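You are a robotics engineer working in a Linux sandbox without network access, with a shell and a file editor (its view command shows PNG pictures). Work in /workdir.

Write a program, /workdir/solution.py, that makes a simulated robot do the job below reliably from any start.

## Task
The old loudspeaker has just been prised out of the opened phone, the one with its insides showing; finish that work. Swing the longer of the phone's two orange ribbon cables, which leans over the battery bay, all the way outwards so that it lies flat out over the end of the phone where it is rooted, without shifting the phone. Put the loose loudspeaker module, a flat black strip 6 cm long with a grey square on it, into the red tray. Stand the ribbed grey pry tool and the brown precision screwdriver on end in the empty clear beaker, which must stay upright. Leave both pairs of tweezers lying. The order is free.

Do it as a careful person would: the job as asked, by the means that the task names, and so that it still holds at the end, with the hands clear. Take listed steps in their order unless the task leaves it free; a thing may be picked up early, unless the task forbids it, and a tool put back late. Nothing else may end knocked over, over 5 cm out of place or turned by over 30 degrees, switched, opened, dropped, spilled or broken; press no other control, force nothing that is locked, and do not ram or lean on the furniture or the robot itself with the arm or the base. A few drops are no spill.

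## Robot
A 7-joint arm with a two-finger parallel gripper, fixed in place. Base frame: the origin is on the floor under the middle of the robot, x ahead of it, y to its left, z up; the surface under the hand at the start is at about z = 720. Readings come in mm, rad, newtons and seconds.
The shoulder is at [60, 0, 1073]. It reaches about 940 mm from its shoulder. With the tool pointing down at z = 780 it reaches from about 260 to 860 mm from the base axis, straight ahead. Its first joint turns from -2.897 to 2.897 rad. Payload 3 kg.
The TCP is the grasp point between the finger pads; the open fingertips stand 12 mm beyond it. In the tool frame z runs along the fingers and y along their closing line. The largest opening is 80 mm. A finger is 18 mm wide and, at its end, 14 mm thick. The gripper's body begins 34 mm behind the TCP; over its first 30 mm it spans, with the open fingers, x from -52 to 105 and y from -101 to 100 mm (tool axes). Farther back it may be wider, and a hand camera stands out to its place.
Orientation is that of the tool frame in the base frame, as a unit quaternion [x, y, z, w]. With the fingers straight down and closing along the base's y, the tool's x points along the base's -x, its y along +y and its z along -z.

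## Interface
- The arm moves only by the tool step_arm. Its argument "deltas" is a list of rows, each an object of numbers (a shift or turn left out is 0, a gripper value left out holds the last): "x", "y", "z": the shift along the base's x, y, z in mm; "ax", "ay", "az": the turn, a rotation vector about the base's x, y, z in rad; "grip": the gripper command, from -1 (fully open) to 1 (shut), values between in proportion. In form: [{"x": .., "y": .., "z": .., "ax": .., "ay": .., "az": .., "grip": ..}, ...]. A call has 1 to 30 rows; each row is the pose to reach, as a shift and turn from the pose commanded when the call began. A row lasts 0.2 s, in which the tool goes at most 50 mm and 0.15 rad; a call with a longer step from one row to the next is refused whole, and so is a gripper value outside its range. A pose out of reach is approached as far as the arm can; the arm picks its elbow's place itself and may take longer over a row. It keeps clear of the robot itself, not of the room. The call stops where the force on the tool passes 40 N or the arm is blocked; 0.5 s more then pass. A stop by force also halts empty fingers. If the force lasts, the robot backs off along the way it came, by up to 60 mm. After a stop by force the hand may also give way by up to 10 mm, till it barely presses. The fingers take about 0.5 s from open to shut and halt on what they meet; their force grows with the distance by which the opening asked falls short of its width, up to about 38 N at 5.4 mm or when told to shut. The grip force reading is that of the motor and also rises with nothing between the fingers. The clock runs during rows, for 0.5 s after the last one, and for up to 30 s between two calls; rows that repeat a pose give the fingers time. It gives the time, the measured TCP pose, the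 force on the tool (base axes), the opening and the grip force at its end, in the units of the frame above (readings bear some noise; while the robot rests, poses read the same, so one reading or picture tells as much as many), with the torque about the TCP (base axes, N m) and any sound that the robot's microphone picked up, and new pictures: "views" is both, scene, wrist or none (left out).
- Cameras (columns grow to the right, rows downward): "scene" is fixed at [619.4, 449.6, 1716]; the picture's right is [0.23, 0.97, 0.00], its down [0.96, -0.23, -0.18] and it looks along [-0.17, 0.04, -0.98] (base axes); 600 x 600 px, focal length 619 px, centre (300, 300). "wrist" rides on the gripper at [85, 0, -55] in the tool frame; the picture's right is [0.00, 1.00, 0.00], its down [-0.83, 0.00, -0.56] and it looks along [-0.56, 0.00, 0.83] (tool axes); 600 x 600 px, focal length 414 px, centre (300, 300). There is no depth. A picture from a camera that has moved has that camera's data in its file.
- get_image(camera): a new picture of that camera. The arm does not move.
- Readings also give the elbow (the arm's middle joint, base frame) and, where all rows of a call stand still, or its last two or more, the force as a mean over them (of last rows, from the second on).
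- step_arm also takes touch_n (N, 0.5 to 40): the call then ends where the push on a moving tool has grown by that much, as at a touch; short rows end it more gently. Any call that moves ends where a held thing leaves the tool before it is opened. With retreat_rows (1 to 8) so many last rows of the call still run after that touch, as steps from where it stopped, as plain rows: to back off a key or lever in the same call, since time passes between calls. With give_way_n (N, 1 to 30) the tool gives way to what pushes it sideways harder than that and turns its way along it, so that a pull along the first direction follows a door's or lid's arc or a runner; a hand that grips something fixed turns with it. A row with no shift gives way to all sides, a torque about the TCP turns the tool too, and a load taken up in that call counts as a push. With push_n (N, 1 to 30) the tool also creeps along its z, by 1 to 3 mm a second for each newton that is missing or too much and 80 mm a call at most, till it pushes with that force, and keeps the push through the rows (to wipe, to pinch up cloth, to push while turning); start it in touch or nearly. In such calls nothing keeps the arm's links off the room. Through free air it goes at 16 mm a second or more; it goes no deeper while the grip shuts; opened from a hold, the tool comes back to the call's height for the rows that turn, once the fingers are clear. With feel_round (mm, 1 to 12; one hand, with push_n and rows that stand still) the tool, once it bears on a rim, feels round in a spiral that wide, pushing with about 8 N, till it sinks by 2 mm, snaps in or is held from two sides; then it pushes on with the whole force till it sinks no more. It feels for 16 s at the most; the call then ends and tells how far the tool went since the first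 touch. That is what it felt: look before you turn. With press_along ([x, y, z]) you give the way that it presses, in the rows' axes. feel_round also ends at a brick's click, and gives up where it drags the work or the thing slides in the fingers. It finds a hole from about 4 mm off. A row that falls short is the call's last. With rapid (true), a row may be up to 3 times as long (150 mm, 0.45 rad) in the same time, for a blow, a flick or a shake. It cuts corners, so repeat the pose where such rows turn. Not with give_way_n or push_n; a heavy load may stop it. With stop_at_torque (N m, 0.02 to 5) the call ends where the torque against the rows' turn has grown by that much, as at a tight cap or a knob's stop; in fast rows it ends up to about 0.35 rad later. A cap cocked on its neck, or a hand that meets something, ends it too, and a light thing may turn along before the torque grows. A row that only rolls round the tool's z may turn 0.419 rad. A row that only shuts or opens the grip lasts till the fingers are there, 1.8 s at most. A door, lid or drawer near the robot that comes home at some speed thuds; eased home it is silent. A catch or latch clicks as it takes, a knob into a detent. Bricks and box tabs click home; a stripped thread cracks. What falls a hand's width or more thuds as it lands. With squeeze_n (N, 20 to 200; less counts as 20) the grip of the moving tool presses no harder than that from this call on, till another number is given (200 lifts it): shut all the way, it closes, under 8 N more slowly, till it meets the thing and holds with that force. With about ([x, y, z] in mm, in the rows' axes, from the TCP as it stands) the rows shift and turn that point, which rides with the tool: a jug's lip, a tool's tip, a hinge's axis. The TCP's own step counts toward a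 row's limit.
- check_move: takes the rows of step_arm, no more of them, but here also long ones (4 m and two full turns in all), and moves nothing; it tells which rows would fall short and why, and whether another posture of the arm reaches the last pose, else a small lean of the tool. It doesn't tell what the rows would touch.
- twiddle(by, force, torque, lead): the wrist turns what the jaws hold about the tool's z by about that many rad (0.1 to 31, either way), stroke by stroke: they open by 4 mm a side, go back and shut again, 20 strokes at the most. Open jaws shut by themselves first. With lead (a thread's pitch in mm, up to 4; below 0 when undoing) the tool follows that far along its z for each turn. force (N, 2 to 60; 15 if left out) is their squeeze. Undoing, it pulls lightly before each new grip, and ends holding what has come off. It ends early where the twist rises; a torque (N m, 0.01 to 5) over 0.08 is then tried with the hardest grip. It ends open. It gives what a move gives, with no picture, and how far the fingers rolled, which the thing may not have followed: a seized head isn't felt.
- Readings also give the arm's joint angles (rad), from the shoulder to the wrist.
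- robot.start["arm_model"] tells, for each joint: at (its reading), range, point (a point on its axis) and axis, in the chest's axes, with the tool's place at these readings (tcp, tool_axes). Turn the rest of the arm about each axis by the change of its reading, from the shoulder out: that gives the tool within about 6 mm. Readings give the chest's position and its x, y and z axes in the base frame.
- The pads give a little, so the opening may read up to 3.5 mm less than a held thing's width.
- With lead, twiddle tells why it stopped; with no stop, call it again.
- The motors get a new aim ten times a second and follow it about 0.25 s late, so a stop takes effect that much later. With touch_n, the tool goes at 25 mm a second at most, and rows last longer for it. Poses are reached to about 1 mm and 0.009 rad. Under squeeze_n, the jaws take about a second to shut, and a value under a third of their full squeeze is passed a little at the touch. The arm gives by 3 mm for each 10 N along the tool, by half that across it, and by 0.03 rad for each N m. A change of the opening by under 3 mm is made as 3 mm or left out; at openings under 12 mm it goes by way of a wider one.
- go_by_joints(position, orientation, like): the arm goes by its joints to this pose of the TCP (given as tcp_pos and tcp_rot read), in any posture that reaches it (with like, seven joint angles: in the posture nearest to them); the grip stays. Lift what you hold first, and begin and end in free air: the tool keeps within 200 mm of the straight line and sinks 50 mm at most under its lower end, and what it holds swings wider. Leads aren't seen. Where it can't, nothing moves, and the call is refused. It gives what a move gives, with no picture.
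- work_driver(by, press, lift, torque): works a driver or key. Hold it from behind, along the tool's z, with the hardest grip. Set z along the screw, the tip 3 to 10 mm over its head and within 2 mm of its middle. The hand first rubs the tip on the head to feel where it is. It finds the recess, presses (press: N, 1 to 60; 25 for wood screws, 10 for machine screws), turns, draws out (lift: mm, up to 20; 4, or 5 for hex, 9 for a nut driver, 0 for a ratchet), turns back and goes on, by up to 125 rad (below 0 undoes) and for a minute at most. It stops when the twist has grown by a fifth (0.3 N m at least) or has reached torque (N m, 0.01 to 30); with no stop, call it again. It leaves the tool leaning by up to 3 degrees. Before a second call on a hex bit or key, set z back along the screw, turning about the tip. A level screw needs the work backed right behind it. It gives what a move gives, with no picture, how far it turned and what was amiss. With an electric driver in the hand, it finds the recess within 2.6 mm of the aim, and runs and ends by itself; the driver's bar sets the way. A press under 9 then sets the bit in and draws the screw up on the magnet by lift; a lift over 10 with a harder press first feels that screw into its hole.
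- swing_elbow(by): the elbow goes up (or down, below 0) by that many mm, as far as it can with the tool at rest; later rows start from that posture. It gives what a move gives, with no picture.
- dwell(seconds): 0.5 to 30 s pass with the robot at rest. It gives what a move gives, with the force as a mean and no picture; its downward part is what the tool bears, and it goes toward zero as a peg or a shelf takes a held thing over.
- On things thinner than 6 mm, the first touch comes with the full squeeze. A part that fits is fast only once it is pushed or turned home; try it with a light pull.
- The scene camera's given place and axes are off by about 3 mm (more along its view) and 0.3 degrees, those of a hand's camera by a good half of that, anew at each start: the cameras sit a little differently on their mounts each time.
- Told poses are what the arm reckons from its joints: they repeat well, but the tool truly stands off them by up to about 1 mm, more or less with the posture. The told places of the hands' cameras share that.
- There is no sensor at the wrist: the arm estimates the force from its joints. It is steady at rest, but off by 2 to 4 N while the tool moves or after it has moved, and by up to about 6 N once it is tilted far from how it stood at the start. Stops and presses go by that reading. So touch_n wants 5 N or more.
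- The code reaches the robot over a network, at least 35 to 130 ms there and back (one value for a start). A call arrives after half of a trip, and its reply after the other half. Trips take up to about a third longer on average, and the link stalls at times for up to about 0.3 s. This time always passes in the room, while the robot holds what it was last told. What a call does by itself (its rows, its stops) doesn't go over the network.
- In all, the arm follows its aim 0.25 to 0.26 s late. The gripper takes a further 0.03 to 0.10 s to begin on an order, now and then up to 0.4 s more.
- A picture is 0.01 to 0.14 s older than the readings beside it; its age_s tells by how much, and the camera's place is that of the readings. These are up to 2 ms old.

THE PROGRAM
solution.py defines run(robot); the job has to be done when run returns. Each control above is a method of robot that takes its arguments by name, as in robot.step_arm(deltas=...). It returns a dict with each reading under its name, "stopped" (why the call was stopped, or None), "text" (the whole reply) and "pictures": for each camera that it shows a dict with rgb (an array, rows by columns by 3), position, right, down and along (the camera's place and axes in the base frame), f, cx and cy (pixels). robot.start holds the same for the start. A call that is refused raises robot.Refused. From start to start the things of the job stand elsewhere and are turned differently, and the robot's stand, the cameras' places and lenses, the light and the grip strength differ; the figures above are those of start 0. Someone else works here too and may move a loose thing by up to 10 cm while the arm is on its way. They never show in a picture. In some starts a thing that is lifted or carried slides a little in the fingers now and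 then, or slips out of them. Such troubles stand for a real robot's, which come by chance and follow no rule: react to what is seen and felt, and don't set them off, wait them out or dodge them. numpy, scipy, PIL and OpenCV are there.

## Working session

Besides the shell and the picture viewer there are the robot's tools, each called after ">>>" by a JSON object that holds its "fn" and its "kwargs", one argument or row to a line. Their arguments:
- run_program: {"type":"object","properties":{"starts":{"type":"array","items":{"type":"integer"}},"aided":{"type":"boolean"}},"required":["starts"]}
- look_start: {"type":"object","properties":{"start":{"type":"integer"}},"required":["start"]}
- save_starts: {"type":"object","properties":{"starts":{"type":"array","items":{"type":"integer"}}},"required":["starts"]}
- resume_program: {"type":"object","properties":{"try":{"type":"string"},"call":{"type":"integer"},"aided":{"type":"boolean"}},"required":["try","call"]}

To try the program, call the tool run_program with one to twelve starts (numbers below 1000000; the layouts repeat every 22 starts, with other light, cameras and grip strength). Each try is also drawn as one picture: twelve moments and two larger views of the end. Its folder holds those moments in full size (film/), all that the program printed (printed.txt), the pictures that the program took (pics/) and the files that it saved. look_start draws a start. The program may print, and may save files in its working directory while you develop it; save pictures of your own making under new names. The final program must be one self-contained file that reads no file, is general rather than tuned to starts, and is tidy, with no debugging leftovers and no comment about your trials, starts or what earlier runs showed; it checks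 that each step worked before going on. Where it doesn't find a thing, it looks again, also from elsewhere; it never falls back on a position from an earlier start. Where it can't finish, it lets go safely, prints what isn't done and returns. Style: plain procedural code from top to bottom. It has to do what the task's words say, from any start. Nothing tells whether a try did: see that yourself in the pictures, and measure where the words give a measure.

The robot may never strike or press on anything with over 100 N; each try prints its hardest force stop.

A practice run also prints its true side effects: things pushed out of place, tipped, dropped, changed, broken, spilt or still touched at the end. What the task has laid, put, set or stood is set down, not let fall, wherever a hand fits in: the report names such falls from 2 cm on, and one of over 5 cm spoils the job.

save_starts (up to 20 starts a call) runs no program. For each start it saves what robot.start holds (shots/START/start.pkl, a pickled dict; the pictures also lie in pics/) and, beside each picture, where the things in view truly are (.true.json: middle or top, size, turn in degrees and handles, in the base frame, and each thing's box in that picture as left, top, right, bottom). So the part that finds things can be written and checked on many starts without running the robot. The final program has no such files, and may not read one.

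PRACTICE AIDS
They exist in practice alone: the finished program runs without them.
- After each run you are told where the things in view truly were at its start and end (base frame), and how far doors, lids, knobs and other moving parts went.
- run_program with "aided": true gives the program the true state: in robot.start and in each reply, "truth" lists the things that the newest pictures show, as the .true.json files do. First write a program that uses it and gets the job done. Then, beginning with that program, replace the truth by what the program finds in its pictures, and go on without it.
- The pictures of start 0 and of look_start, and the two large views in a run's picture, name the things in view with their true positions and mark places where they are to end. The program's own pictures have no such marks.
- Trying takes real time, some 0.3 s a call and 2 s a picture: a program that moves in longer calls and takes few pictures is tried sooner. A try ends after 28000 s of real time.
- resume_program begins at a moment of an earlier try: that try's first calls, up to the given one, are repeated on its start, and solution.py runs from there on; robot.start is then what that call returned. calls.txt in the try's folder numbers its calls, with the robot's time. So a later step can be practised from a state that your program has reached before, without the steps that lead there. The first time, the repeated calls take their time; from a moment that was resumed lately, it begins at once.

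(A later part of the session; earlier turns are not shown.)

```bash
cd /workdir && sed -n 1,470p solution.py
```

```text
"""Finishes the phone job: ribbon cable out flat, loudspeaker into the tray, two tools into the beaker.

Lengths are in mm and angles in rad, in the robot's base frame unless a comment says otherwise.
"""
from itertools import product
from types import SimpleNamespace

import cv2
import numpy as np
from scipy import fft, ndimage, optimize
from scipy.spatial.transform import Rotation

UP = np.array([0.0, 0.0, 1.0])
ALL_ROUND = np.arange(24) * np.pi / 12
TABLE = 720.0
CEILING = TABLE + 175.0                           # the things around the work stay under this
CAMERA_AT = np.array([85.0, 0.0, -55.0])          # hand camera, tool frame
CAMERA_ALONG = np.array([-0.563, 0.0, 0.826])
PAD_FACE = (9.0, 9.2, -5.9)                       # the side of a pad that this camera sees: its back, tip and root

BEAKER_RADIUS, BEAKER_FOOT, BEAKER_HEIGHT, BEAKER_FLOOR = 39.5, 36.0, 115.0, 4.0
TRAY_HEIGHT, TRAY_FLOOR = 50.0, 3.0
BULKY_HEIGHT = 60.0

# Colours are log brightness, redness and blueness, each relative to the table's wood.
BLACK, GREY, STEEL = (-0.95, -0.11, 0.39), (-0.15, -0.1, 0.35), (-0.12, -0.16, 0.42)
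GREEN, COPPER, RED = (-1.0, -0.3, 0.33), (-0.65, 0.23, 0.1), (-0.95, 0.75, 0.33)
BRONZE, BRASS, DULL_BROWN = (-0.42, 0.01, 0.11), (-0.75, 0.04, -0.03), (-0.62, -0.03, 0.22)
EMPHASIS = np.array([1.0, 2.0, 2.0])
TINT = np.array([0.0, 0.03, -0.09])               # of what is seen through the beaker's wall

# Each thing as seen from above: the height of its outline over the table, the map scale for a search,
# the least match that counts, and its patches (from and to along it, from and to across it, colour).
PHONE = SimpleNamespace(name="opened phone", height=5.0, scale=3.0, least=0.45, patches=[
    (-75, 75, -36.5, 36.5, BLACK), (-37, 48, -33, 35, GREY), (-21, 36, 9, 14, BLACK), (10, 47, -28, -20, COPPER),
    (-61, -42, -6, 22, GREY), (-61, -54, -31, -9, GREY), (53, 68, -25, -7, GREY), (50, 72, 0, 22, GREEN)])
TRAY = SimpleNamespace(name="red tray", height=TRAY_HEIGHT, scale=4.0, least=0.75, patches=[
    (-120, 120, -95, 95, RED)])
SPEAKER = SimpleNamespace(name="loudspeaker", height=3.0, scale=2.0, least=0.6, patches=[
    (-29.5, 0, -10.5, 10.5, BLACK), (0, 21, -10.5, 10.5, BLACK), (21, 29.5, -8, 6, BLACK), (-24, -6, -8.5, 6.5, GREY)])
DRIVER = SimpleNamespace(name="screwdriver", height=6.5, scale=2.0, least=0.3, patches=[
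    (-54, -13, -5, 5, BRONZE), (-13, 10, -6.2, 6.2, BRONZE), (10, 30, -6.2, 6.2, BRONZE), (30, 38, -4, 4, BRONZE),
    (38, 58.5, -0.9, 0.9, BRONZE), (-58.5, -52, -7.5, 7.5, BRASS), (-50, -43, -5, 5, (-1.1, -0.09, 0.33))])
PRY = SimpleNamespace(name="pry tool", height=4.5, scale=2.0, least=0.35, patches=[
    (-80, -63, -4.5, 4.5, DULL_BROWN), (-63, -28, -4.5, 4.5, STEEL), (-28, 6, -4.5, 4.5, STEEL),
    (6, 40, -4.5, 4.5, STEEL), (40, 58, -3.8, 3.8, DULL_BROWN), (58, 78, -2, 2, (-0.25, -0.05, 0.27))])
BEAKER = SimpleNamespace(name="beaker", least=0.5)
TOOLS = (DRIVER, PRY)

# How each loose thing is held: the height of its middle, and the places along it with the width there.
# The tools can be stood up only from a place behind the last figure.
SPEAKER.middle, SPEAKER.width, SPEAKER.holds = 1.5, 21.0, (0, -7, 7, -14, 14, -20, -24)
DRIVER.middle, DRIVER.width, DRIVER.holds, DRIVER.top = 7.0, 10.0, (-39, -35, -30, -24, -10, 5, 18, 31), -34
PRY.middle, PRY.width, PRY.holds, PRY.top = 4.5, 9.0, (-54, -70, -46, -34, -24, -14, -5, 3, 10, 20, 46), -45

HINGE = np.array([49.1, 26.7, 7.0])               # root of the long cable: along and across the phone, and up
BENCH = 480.0                                     # half the side of the square that the scene camera is searched in
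NOTHING = SimpleNamespace(corner=np.zeros(2), scale=1.0, field=np.full((1, 1), 999.0))      # an empty chart


# ---------------------------------------------------------------- geometry and the arm

def check(condition, trouble):
    if not condition:
        raise RuntimeError(trouble)


def doubt(job, condition, place, trouble):
    """A check by a sign that may be faint or hidden; it yields once the thing has been found there again."""
    earlier = job.doubted.setdefault(trouble, [])
    if not condition and all(np.linalg.norm(place - other) > 6 for other in earlier):
        earlier.append(place)
        raise RuntimeError(trouble)


def turn(vector):
    return Rotation.from_rotvec(vector).as_matrix()


def turn_between(start, end):
    return Rotation.from_matrix(end @ np.swapaxes(start, -1, -2)).as_rotvec()


def level(angle):
    return np.array([np.cos(angle), np.sin(angle), 0.0])


def bearing(vector):
    return np.arctan2(vector[1], vector[0])


def hand_axes(heading, lean=0.0, roll=0.0):
    """Tool axes with the camera looking towards heading; lean swings the fingers that way, roll to the left."""
    ahead = level(heading)
    left = np.cross(UP, ahead)
    return turn(ahead * roll) @ turn(-left * lean) @ np.column_stack([-ahead, left, -UP])


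def forward(job, joints):
    """For rows of joint angles: the TCP, the tool axes, and each joint's point and axis."""
    model = job.model
    rotation = np.tile(np.eye(3), (len(joints), 1, 1))
    shift = np.tile(job.chest, (len(joints), 1))
    points, axes = [], []
    for j in range(7):
        points.append(rotation @ model["point"][j] + shift)
        axes.append(rotation @ model["axis"][j])
        step = turn(axes[j] * (joints[:, j:j + 1] - model["at"][j]))
        rotation = step @ rotation
        shift = np.einsum("nij,nj->ni", step, shift - points[j]) + points[j]
    return (rotation @ model["tcp"] + shift, rotation @ model["tool_axes"].T,
            np.stack(points, 1), np.stack(axes, 1))


def postures(job, places, frames):
    """Elbow-up joint angles for rows of poses, and which poses they reach with room to spare."""
    low, high = job.model["range"][:, 0] + 0.12, job.model["range"][:, 1] - 0.12
    low[3] = 0.56
    wrists = places - 207 * frames[:, :, 2] - job.shoulder
    swing = np.arctan2(wrists[:, 1], wrists[:, 0])
    roll = swing - np.arctan2(-frames[:, 0, 1], frames[:, 1, 1])
    middle = (low[6] + high[6]) / 2
    joints = np.tile([0.0, 0.7, 0.0, 1.5, 0.0, 1.0, 0.0], (len(places), 1))
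    joints[:, 0], joints[:, 6] = swing, (roll - middle + np.pi) % (2 * np.pi) - np.pi + middle
    freedom = np.tile([1.0, 1.0, 0.2, 1.0, 1.0, 1.0, 1.0], (len(places), 1))
    weight = freedom
    for _ in range(40):
        tcp, tool, points, axes = forward(job, joints)
        error = np.hstack([(places - tcp) / 300, turn_between(tool, frames)])
        jacobian = np.concatenate([np.cross(axes, tcp[:, None] - points) / 300, axes], 2) * weight[:, :, None]
        normal = np.swapaxes(jacobian, 1, 2) @ jacobian + 0.002 * np.eye(6)
        step = weight * (jacobian @ np.linalg.solve(normal, error[:, :, None]))[:, :, 0]
        wanted = joints + step / np.maximum(1, np.abs(step).max(1, keepdims=True) / 0.3)
        joints = np.clip(wanted, low, high)
        weight = np.where(joints == wanted, freedom, 0.05)
    return joints, np.abs(error).max(1) < 0.003


def note(job, reply):
    job.reply = reply
    job.place = np.array(reply["tcp_pos"], float)
    job.frame = Rotation.from_quat(reply["tcp_rot"]).as_matrix()
    job.joints = np.array(reply["joint angles"], float)
    job.opening = reply["opening"]


def rows_for(job, poses, opening=None):
    rows = []
    for place, frame in poses:
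        values = [*(place - job.place), *turn_between(job.frame, frame)]
        rows.append(dict(zip(("x", "y", "z", "ax", "ay", "az"), map(float, values))))
        if opening is not None:
            rows[-1]["grip"] = float(1 - opening / 40)
    return rows


def follow(job, poses, opening=None, **options):
    """Runs the tool through closely spaced poses; False if it was stopped on the way."""
    for first in range(0, len(poses), 30):
        note(job, job.robot.step_arm(deltas=rows_for(job, poses[first:first + 30], opening), **options))
        check(job.opening > job.width - 4, "it slipped out of the fingers")
        if job.reply["stopped"]:
            return False
    return True


def grip(job, opening):
    note(job, job.robot.step_arm(deltas=[{"grip": float(1 - opening / 40)}] * 2))


def path(stations, pace):
    """Poses along straight lines through the stations, the first left out, at most pace apart."""
    poses = []
    for start, end in zip(stations, stations[1:]):
        shift, twist = end[0] - start[0], turn_between(start[1], end[1])
        count = int(max(1, np.ceil(np.linalg.norm(shift) / pace), np.ceil(np.linalg.norm(twist) / 0.11)))
        poses += [(start[0] + shift * k / count, turn(twist * k / count) @ start[1]) for k in range(1, count + 1)]
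    return poses


def is_at(job, place, frame):
    return np.linalg.norm(job.place - place) < 3 and np.linalg.norm(turn_between(job.frame, frame)) < 0.04


def move(job, place, frame=None, pace=30.0, **options):
    """Goes straight to a pose; True if it got there."""
    frame = job.frame if frame is None else frame
    return follow(job, path([(job.place, job.frame), (place, frame)], pace), **options) and is_at(job, place, frame)


def raised(job, place, frame):
    """The place, lifted till the hand and what it holds are over the ceiling."""
    points = place + np.vstack([hand_shape(job.opening), WRIST, job.load]) @ frame.T
    return place + UP * max(0.0, CEILING - points[:, 2].min())


def skimming(job, places, frames, thinning=1):
    """The places, each at the least height at which the hand and its load clear what stands on the table.

    Someone may have moved the beaker, so it gets a wide berth, except by parts that are drawing away from it.
    """
    own = np.vstack([hand_shape(job.opening), WRIST, job.load])[::thinning]
    now = job.place + own @ job.frame.T - job.beaker.place
    berth = np.where(now[:, 2] < BEAKER_HEIGHT, np.linalg.norm(now[:, :2], axis=1) - BEAKER_RADIUS - 2, 99).clip(1, 70)
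    points = places[..., None, :] + own @ np.swapaxes(frames, -1, -2)
    beaker = np.linalg.norm((points - job.beaker.place)[..., :2], axis=-1) < BEAKER_RADIUS + berth
    bulky = distance_on(job.bulky, points) < 20
    unproven = np.linalg.norm((points - job.origin[0])[..., :2], axis=-1) > 170
    rim = np.abs(outside(TRAY, job.tray, points) - 8) < 24
    skyline = np.select([beaker & bool(job.stood) | bulky & unproven, beaker, bulky, rim & (own[:, 2] < -33), rim],
                        [CEILING - TABLE, BEAKER_HEIGHT + 20, 88, TRAY_HEIGHT + 12, TRAY_HEIGHT + 5], 30)
    return places + UP * (TABLE + skyline - points[..., 2]).max(-1)[..., None]


def dogleg(job, place, goal, corner, early, shares):
    """Places and frames on a way with its corner at share one half, by when a part of the hand's turn is done."""
    frames = forward(job, job.joints + np.outer(np.interp(shares, (0, 0.5, 1), (0, early, 1)), goal - job.joints))[1]
    first, second = np.minimum(2 * shares, 1)[:, None], np.maximum(2 * shares - 1, 0)[:, None]
    return job.place + first * (corner - job.place) + second * (place - corner), frames


def risk(job, places, frames):
    """The harm that a fall of the held thing would do, summed over a way: least if short, low and over bare wood."""
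    middles = places + frames @ job.load.mean(0)
    heights = middles[..., 2] - TABLE
    below = sample(job.scene, middles - heights[..., None] * UP, blur(is_clutter(job.scene.layers), 12))
    brink = np.clip(1 - distance_on(job.brink, middles) / (50 + 0.4 * heights), 0, 2)
    harm = 1 + (heights / 40) ** 2 + below * (12 + 0.2 * heights) + 30 * brink
    turns = np.linalg.norm(turn_between(frames[:-1], frames[1:]), axis=1) / 0.11
    rows = np.maximum(np.linalg.norm(np.diff(places, axis=1), axis=2) / 24, turns)
    return (rows * np.maximum(harm[:, 1:], harm[:, :-1])).sum(1)


def carrying_route(job, place, frame, goal):
    """Poses of the least risky way to carry the held thing to above a pose."""
    corners = grid((job.place + place) / 2, 250, 50.0).reshape(-1, 1, 3)
    options = []
    for early in (0, 0.5, 1):
        places, frames = dogleg(job, place, goal, corners, early, np.linspace(0, 1, 25))
        turns = np.linalg.norm(turn_between(frames[:-1], frames[1:]), axis=1).reshape(2, -1).sum(1) / 0.11
        for k in risk(job, skimming(job, places, frames, thinning=11), frames).argsort()[:10]:
            way = skimming(job, places[k], frames)
            joints, reached = postures(job, way, frames)
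            leaps = np.abs(np.diff(joints, axis=0)).max() > 2
            cost = risk(job, way[None], frames)[0] + 80 * (~reached).sum() + 4 * strain(job, joints).sum() + 200 * leaps
            lengths = np.linalg.norm(np.diff(way[::12, :2], axis=0), axis=1) / 24
            counts = np.ceil(np.maximum(lengths, turns) + 0.01).cumsum()
            options.append((cost, corners[k], early, np.interp(np.arange(counts[1] + 1), (0, *counts), (0, 0.5, 1))))
    places, frames = dogleg(job, place, goal, *min(options, key=lambda option: option[0])[1:])
    frames[0], frames[-1] = job.frame, frame
    places[:, 2] = ndimage.maximum_filter1d(skimming(job, places, frames)[:, 2], 3)
    places[-1, 2] = max(places[-1, 2], place[2])
    return list(zip(places, frames))


def route(job, place, frame):
    """Poses from above the hand to above a pose, and the joint angles at the end."""
    goal = postures(job, (place if job.width else raised(job, place, frame))[None], frame[None])[0][0]
    if job.width:
        return carrying_route(job, place, frame, goal), goal
    count = int(np.abs(goal - job.joints).max() / 0.2) + 2
    between = list(zip(*forward(job, np.linspace(job.joints, goal, count))[:2]))[1:-1]
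    return [(raised(job, *pose), pose[1]) for pose in [(job.place, job.frame), *between, (place, frame)]], goal


def sidestep(job, place):
    """Where joints at their ends keep the hand from rising to a place, it rises further out or in, and turned."""
    check(not job.reply["stopped"], "the hand is caught")
    outward = level(bearing(place - job.shoulder))
    for shift, spin in product((60, -60, 120, 180), (0, 0.7, -0.7)):
        way = path([(job.place, job.frame), (place + shift * outward, turn(UP * spin) @ job.frame)], 30.0)
        if "every row is in reach" in job.robot.check_move(deltas=rows_for(job, way))["text"]:
            follow(job, way)
            if job.place[2] > place[2] - 20:
                return
    raise RuntimeError("the hand could not rise")


def travel(job, place, frame, opening=None):
    """Goes up, over the bench and gently down to a pose."""
    way, goal = route(job, place, frame)
    if way[0][0][2] > job.place[2] + 2:
        move(job, *way[0])
        if job.place[2] < way[0][0][2] - 20:
            sidestep(job, way[0][0])
            way, goal = route(job, place, frame)
    follow(job, path([(job.place, job.frame), *way[1:]], 38.0), opening)
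    if not is_at(job, *way[-1]) or (not job.width and np.abs(job.joints - goal).max() > 0.7):
        move(job, raised(job, job.place, job.frame) + 35 * UP)
        note(job, job.robot.go_by_joints(position=(raised(job, place, frame) + 35 * UP).tolist(), like=goal.tolist(),
                                         orientation=Rotation.from_matrix(frame).as_quat().tolist()))
        move(job, *way[-1])
    if not is_at(job, place, frame):
        check(move(job, place, frame, pace=5.0, touch_n=12), "the hand did not get to its place")


def lower(job, place, beyond):
    """Lowers the hand gently to a place and a little beyond; how far over the place it came to rest."""
    if move(job, place + 7 * UP, pace=5.0, touch_n=9):
        move(job, place - beyond * UP, pace=1.0, touch_n=5)
    return job.place[2] - place[2]


def block(x, y, z, spacing):
    """Points on the faces of a box."""
    ticks = [np.linspace(a, b, int(np.ceil(abs(b - a) / spacing)) + 1) for a, b in (x, y, z)]
    grid = np.stack(np.meshgrid(*ticks, indexing="ij"), -1)
    inside = np.zeros(grid.shape[:3], bool)
    inside[1:-1, 1:-1, 1:-1] = True
    return grid[~inside]


HAND_BODY = np.vstack([
    block((-23, 23), (-103, 103), (-52, -34), 6), block((-31, 31), (-103, 103), (-110, -66), 15),
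    block((-53, -32), (-17, 17), (-84, -47), 7), block((74, 104), (-14, 14), (-84, -55), 8),
    block((30, 74), (-6, 6), (-98, -76), 12), block((-70, 45), (-85, 50), (-160, -114), 25)])
WRIST = block((-105, 105), (-105, 105), (-207, -207), 53)
PAD = block((-9, 9), (0, 0), (-8, 12), 1.0)
FINGER = np.vstack([block((-9, 9), (0, 14), (-8, 12), 4.7), block((-10, 10), (8, 20), (-17, -12), 5),
                    block((-10.5, 10.5), (12, 26), (-33, -22), 5.5)])


def hand_shape(opening):
    finger = FINGER + [0, opening / 2, 0]
    return np.vstack([finger, finger * [1, -1, 1], HAND_BODY])


def look_from(job, target, height, facing):
    """A hand pose from which the camera sees the target from above, or slantwise if it is to face a given way."""
    outward = bearing(target - job.shoulder)
    places, frames, costs = [], [], []
    for heading, lean, slant, spread in product(outward + np.arange(-1.8, 3.3, 0.3), (-0.3, 0, 0.3),
                                                (0.1, 0.3, 0.5, 0.7), (0, 0.3)):
        frame = turn(np.cross(level(outward), UP) * spread) @ hand_axes(heading, lean)
        sight = (level(heading) * np.sin(slant) - UP * np.cos(slant)) @ frame
        aside = np.linalg.norm(sight - CAMERA_ALONG)
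        if aside < 0.36 and sight @ np.cross(CAMERA_ALONG, [0, 1, 0]) < 0.05:
            places.append(raised(job, target - frame @ (sight * height / np.cos(slant) + CAMERA_AT), frame))
            frames.append(frame)
            fault = slant if facing is None else 3 * (0.7 - slant + np.linalg.norm(level(heading) - level(facing)))
            costs.append(fault + aside + 0.3 * spread)
    joints, reached = postures(job, np.array(places), np.array(frames))
    costs = np.array(costs) + 0.12 * np.abs(joints - job.joints).max(1) + 9 * ~reached
    return (places[costs.argmin()], frames[costs.argmin()]) if reached.any() else None


# ---------------------------------------------------------------- pictures

def project(view, points):
    """Columns and rows at which the view shows points."""
    offset = points - view.position
    depth = np.maximum(offset @ view.along, 1e-3)
    return (view.cx - 0.5 + view.f * (offset @ view.right) / depth,
            view.cy - 0.5 + view.f * (offset @ view.down) / depth)


def blur(image, sigma):
    return cv2.GaussianBlur(image.astype(np.float32), (0, 0), sigma)


def is_wood(colours):
    light, red, blue = np.moveaxis(blur(colours, 1.2), 2, 0)
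    return (light > 4.2) & (red > -0.08) & (red < 0.33) & (blue > -0.75) & (blue < -0.17)


def true_colours(rgb):
    """Log brightness, redness and blueness, those of the wood, and where glare leaves nothing to see.

    Burnt-out channels are filled in as for wood.
    """
    red, green, blue = np.moveaxis(np.log(rgb.astype(np.float32) + 12), 2, 0)
    burnt = np.clip((blur(rgb, 0.7) - 246) / 6, 0, 1)
    colours = np.dstack([green, red - green, blue - green])
    plain = is_wood(colours) & (burnt[..., 0] == 0)
    tone = np.median(colours[plain], 0) if plain.sum() > 2000 else np.float32([5.2, 0.12, -0.38])
    overexposed = (burnt[..., 1] > burnt[..., 2] + 0.5).mean() > 0.1
    glare = np.clip((cv2.medianBlur(rgb[..., 2].astype(np.uint8), 125) - np.float32(225)) / 15, 0, overexposed)
    missing = burnt * np.maximum(1 - burnt[..., 2], glare)[..., None]        # outside the glare, white is a thing
    green = green + missing[..., 1] * np.maximum(0, blue - tone[2] - green)
    red = red + missing[..., 0] * np.maximum(0, green + tone[1] - red)
    return np.dstack([green, red - green, blue - green]), tone, glare * burnt[..., 2]


def read_picture(job, picture, camera):
    """A picture as colours relative to the wood, with a fourth layer that is 0 where the hand is in the way."""
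    view = SimpleNamespace(camera=camera, **{key: np.asarray(picture[key], float)
                                             for key in ("position", "right", "down", "along", "f", "cx", "cy")})
    colours, tone, view.glare = true_colours(picture["rgb"])
    wood = is_wood(colours)
    colours -= np.median(colours[wood], 0) if wood.sum() > 2000 else tone
    small = cv2.resize(np.dstack([colours[..., 0] * wood, wood]).astype(np.float32), None, fx=0.2, fy=0.2,
                       interpolation=cv2.INTER_AREA)
    small = blur(small, 7)
    colours[..., 0] -= cv2.resize(small[..., 0] / (small[..., 1] + 0.01), wood.shape[::-1])
    free = np.ones(wood.shape, np.uint8)
    if camera == "wrist":
        view.position = job.place + job.frame @ job.camera_at
        finger = FINGER + [0, job.opening / 2, 0]
        for part in (finger, finger * [1, -1, 1], job.load):
            if len(part):
                outline = np.clip(np.column_stack(project(view, job.place + part @ job.frame.T)), -3000, 3000)
                cv2.fillConvexPoly(free, cv2.convexHull(outline.astype(np.int32)), 0)
        free = cv2.erode(free, np.ones((25, 25), np.uint8))
    view.layers = np.dstack([colours * free[..., None], free]).astype(np.float32)
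    return view


def take(job, camera):
    return read_picture(job, job.robot.get_image(camera=camera)["pictures"][camera], camera)


def sample(view, points, layers=None):
    """The view's layers at a table of points."""
    columns, rows = (np.clip(values, -9, 9999).astype(np.float32) for values in project(view, points))
    return cv2.remap(view.layers if layers is None else layers, columns, rows, cv2.INTER_LINEAR)


def camera_place(job, picture):
    """Where exactly the hand camera sits in the tool frame, judged by the edges of the black pads."""
    view = read_picture(job, picture, "wrist")
    light = blur(np.log(picture["rgb"].mean(2) + 12), 1.0)
    errors = np.array(list(product(np.arange(-7, 7.1, 0.5), repeat=3)))
    shades = []
    for margin in (0.6, -0.6):
        back, tip, root = PAD_FACE[0] + margin, PAD_FACE[1] + margin, PAD_FACE[2] - margin
        rim = np.vstack([np.linspace((9, back, -3), (9, back, 9), 12), np.linspace((9, 1, tip), (9, 8, tip), 6),
                         np.linspace((9, 4, root), (9, 8, root), 4)]) + [0, job.opening / 2, 0]
        rim = np.vstack([rim, rim * [1, -1, 1]])
        shades.append(sample(view, job.place + (rim - errors[:, None]) @ job.frame.T, light))
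    scores = np.minimum(shades[0] - shades[1], 0.8).mean(1)
    return job.camera_at + errors[scores > 0.96 * scores.max()].mean(0)


def grid(centre, half, scale):
    """A square table of points on the table, its rows along y and its columns along x."""
    ticks = np.arange(-round(half / scale), round(half / scale) + 1) * scale
    x, y = np.meshgrid(centre[0] + ticks, centre[1] + ticks)
    return np.dstack([x, y, np.full(x.shape, TABLE)])


def is_red(layers):
    return (layers[..., 1] > 0.3) & (layers[..., 2] > 0.1)


def is_orange(layers):
    """Where the cable's colour shows; in an overexposed picture it looks yellow."""
    return (layers[..., 1] > 0.2) & (layers[..., 2] < 0.05) | (layers[..., 2] < -0.4)


def is_clutter(layers):
    """Where something other than wood shows; glare and light shadows count as wood."""
    light, red, blue = layers[..., 0], layers[..., 1], layers[..., 2]
    return (light < -0.55) | (np.abs(red) > 0.2) | (blue < -0.35) | (blue > 0.22 + np.clip(light, 0, 0.12))


def outline(shape):
    """From and to along the shape, from and to across it."""
    bounds = np.array([patch[:4] for patch in shape.patches], float)
    return bounds[:, 0].min(), bounds[:, 1].max(), bounds[:, 2].min(), bounds[:, 3].max()


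def stencil(view, shape, u, v, scale):
    """At a table of the shape's own coordinates: how it looks on wood, the weight and the number of the part."""
    margin = 1.5 * shape.scale + 2.5
    paint, weight = np.zeros(u.shape + (3,)), np.zeros(u.shape)
    start, end = outline(shape)[:2]
    parts = np.select([u < start, u > end], [0, 1], 2 + (u > 0) + 2 * (v > 0))
    for number, (u0, u1, v0, v1, colour) in enumerate(shape.patches):
        along, across = np.minimum(u - u0, u1 - u), np.minimum(v - v0, v1 - v)
        cover = np.clip(along / scale + 0.5, 0, 1) * np.clip(across / scale + 0.5, 0, 1)
```

```bash
cd /workdir && cat dev/y_debug.py; ls runs/064_start1060/pics | head -80
```

```text
# ---- development logging (never part of the final program)
import pickle as _pk, time as _tm, traceback as _tb
np.set_printoptions(precision=1, suppress=True, linewidth=200)
_log = open("log.txt", "w"); _J = [None]; _views = []
_NAMES = {"opened phone": "wide orange flat cable", "loudspeaker": "old loudspeaker module", "screwdriver": "precision screwdriver",
          "pry tool": "ribbed pry tool", "beaker": "clear water beaker", "red tray": "red job tray"}
def _say(*a):
    print("%5.0f" % (_J[0].reply["clock"] if _J[0] else 0), *a, file=_log, flush=True)
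def _wrap(name, after):
    f = globals()[name]
    def g(*a, **k):
        try:
            r = f(*a, **k)
        except RuntimeError as e:
            _say("  !", name, e); raise
        try: after(r, *a, **k)
        except Exception: _say(_tb.format_exc())
        return r
    globals()[name] = g
_note = note
def note(job, reply):
    _J[0] = job; _note(job, reply)
    if reply.get("stopped") and "as much as was asked" not in reply["stopped"]: _say("  STOP", reply["stopped"][:150], job.place, job.opening, reply["ft_force"], np.round(job.joints, 2).tolist())
_last = {}
def take(job, camera):
    r = job.robot.get_image(camera=camera); pic = r["pictures"][camera]
    job.truth = {t["name"]: t for t in r.get("truth") or []}
    for n in _NAMES.values():
        if n in job.truth:
            t = job.truth[n]; now = (t["centre"], t.get("yaw"), t.get("tilt"), t.get("now"))
            if n in _last and (np.abs(np.subtract(now[0], _last[n][0])).max() > 2.5): _say("    truth", n, now, t.get("foot_top_z"))
            if n not in _last or np.abs(np.subtract(now[0], _last[n][0])).max() > 2.5: _last[n] = now
    view = read_picture(job, pic, camera)
    view.number = len(_views)
    _views.append(dict(camera=camera, pic=pic, truth=r.get("truth"), place=job.place, frame=job.frame, opening=job.opening, load=job.load, camera_at=job.camera_at, clock=job.reply["clock"]))
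    return view
def _err(job, shape, thing):
    t = job.truth.get(_NAMES[shape.name])
    if not t or shape is PHONE: return ""
    c = np.array(t["centre"]) - (5 * level(np.radians(t["yaw"] + 180)) if shape is DRIVER else 0)
    return "err %s" % own_coordinates(thing, c)[:2]
def _search(r, view, shape, centre, half, count=1):
    _say("  search", shape.name, "v%d" % view.number, "scene" if half > 400 else "wrist", " ".join("%.2f" % t.score for t in r), r[0].place[:2], "%.0f" % np.degrees(r[0].heading), _err(_J[0], shape, r[0]))
_wrap("search", _search)
_wrap("confirm", lambda r, job, shape, thing: _say("  confirm", shape.name, "v%d %.2f" % (job.view.number, r.score), own_coordinates(thing, r.place)[:2], "%.3f" % (r.heading - thing.heading), _err(job, shape, r)))
_wrap("cheapest", lambda r, job, *a, **k: _say("  plan %.1f" % r.cost, np.minimum(np.min([gaps(job, p + hand_shape(r.opening) @ f.T).min(0) for p, f in r.poses], 0), 99), "z", np.round(r.poses[0][1][:, 2] * 100).astype(int), "roll %.2f" % r.poses[0][1][2, 1], r.poses[0][0],
      {k: np.round(np.array(v, float), 2).tolist() for k, v in vars(r).items() if k in ("final", "drop", "hand", "opening")}))
_wrap("lower", lambda r, job, place, beyond: _say("  lower %.1f" % r, "touch" if job.reply["stopped"] else "free", job.reply["ft_force"]))
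_wrap("grip", lambda r, job, opening: _say("  grip", opening, "->", job.opening, job.reply["grasp_force"], np.round(job.joints, 2).tolist()))
_wrap("cable_angle", lambda r, job, shape: _say("  cable %.1f" % r, "v%d" % (len(_views) - 1), job.truth.get("wide orange flat cable", {}).get("now")))
_wrap("standing", lambda r, view, shape, beaker: _say("  standing", shape.name, "v%d %.2f" % (view.number, r.score), (r.axis[-1] - beaker.place)[:2], (r.axis[0] - beaker.place)[:2]))
_wrap("doubt", lambda r, job, ok, place, trouble: ok or _say("  doubt yields", trouble))
_sound = soundness
def soundness(view, shape, thing):
    r = _sound(view, shape, thing)
    if _J[0].opening < 14 and _J[0].place[2] < TABLE + 35: _say("  sound", shape.name, "v%d %.2f" % (view.number, r), _err(_J[0], shape, thing))
    return r
_wrap("walls_show", lambda r, view, beaker: _say("  walls v%d %.2f" % (view.number, r)))
def _route(r, job, place, frame):
    if job.width: _say("  route", *["%.0f" % ((p + job.load @ f.T)[:, 2].min() - TABLE) for p, f in r[0]])
_wrap("route", _route)
for _n in ("survey", "swing_cable", "stow_speaker", "stand_tool", "put_back", "free_hand", "check_cable", "check_speaker", "check_tool"):
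    _wrap(_n, lambda r, *a, _n=_n: _say(_n, "done", "cpu %.0f" % _tm.process_time()))
    globals()[_n].__name__ = _n
_run = run
def run(robot):
    g = robot.go_by_joints
    def gj(**k):
        _say("  go_by_joints", _J[0].joints, np.array(k["like"]), _J[0].place, np.array(k["position"])); return g(**k)
    try: robot.go_by_joints = gj
    except Exception: pass
    try: _run(robot)
    finally:
        for v in _views:
            v["pic"] = dict(v["pic"]); v["pic"]["png"] = cv2.imencode(".png", v["pic"].pop("rgb"))[1]
        _pk.dump(_views, open("views.pkl", "wb"))
000_scene.json
000_scene.png
000_wrist.json
000_wrist.png
002_scene.json
002_scene.png
005_wrist.json
005_wrist.png
008_wrist.json
008_wrist.png
012_wrist.json
012_wrist.png
024_wrist.json
024_wrist.png
027_scene.json
027_scene.png
030_wrist.json
030_wrist.png
033_wrist.json
033_wrist.png
039_wrist.json
039_wrist.png
058_wrist.json
058_wrist.png
061_scene.json
061_scene.png
064_wrist.json
064_wrist.png
068_wrist.json
068_wrist.png
074_wrist.json
074_wrist.png
087_wrist.json
087_wrist.png
092_wrist.json
092_wrist.png
098_wrist.json
098_wrist.png
104_wrist.json
104_wrist.png
112_wrist.json
112_wrist.png
114_scene.json
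114_scene.png
116_wrist.json
116_wrist.png
121_wrist.json
121_wrist.png
127_wrist.json
127_wrist.png
140_wrist.json
140_wrist.png
144_wrist.json
144_wrist.png
155_wrist.json
155_wrist.png
162_wrist.json
162_wrist.png
165_wrist.json
165_wrist.png
167_wrist.json
167_wrist.png
169_wrist.json
169_wrist.png
171_wrist.json
171_wrist.png
```

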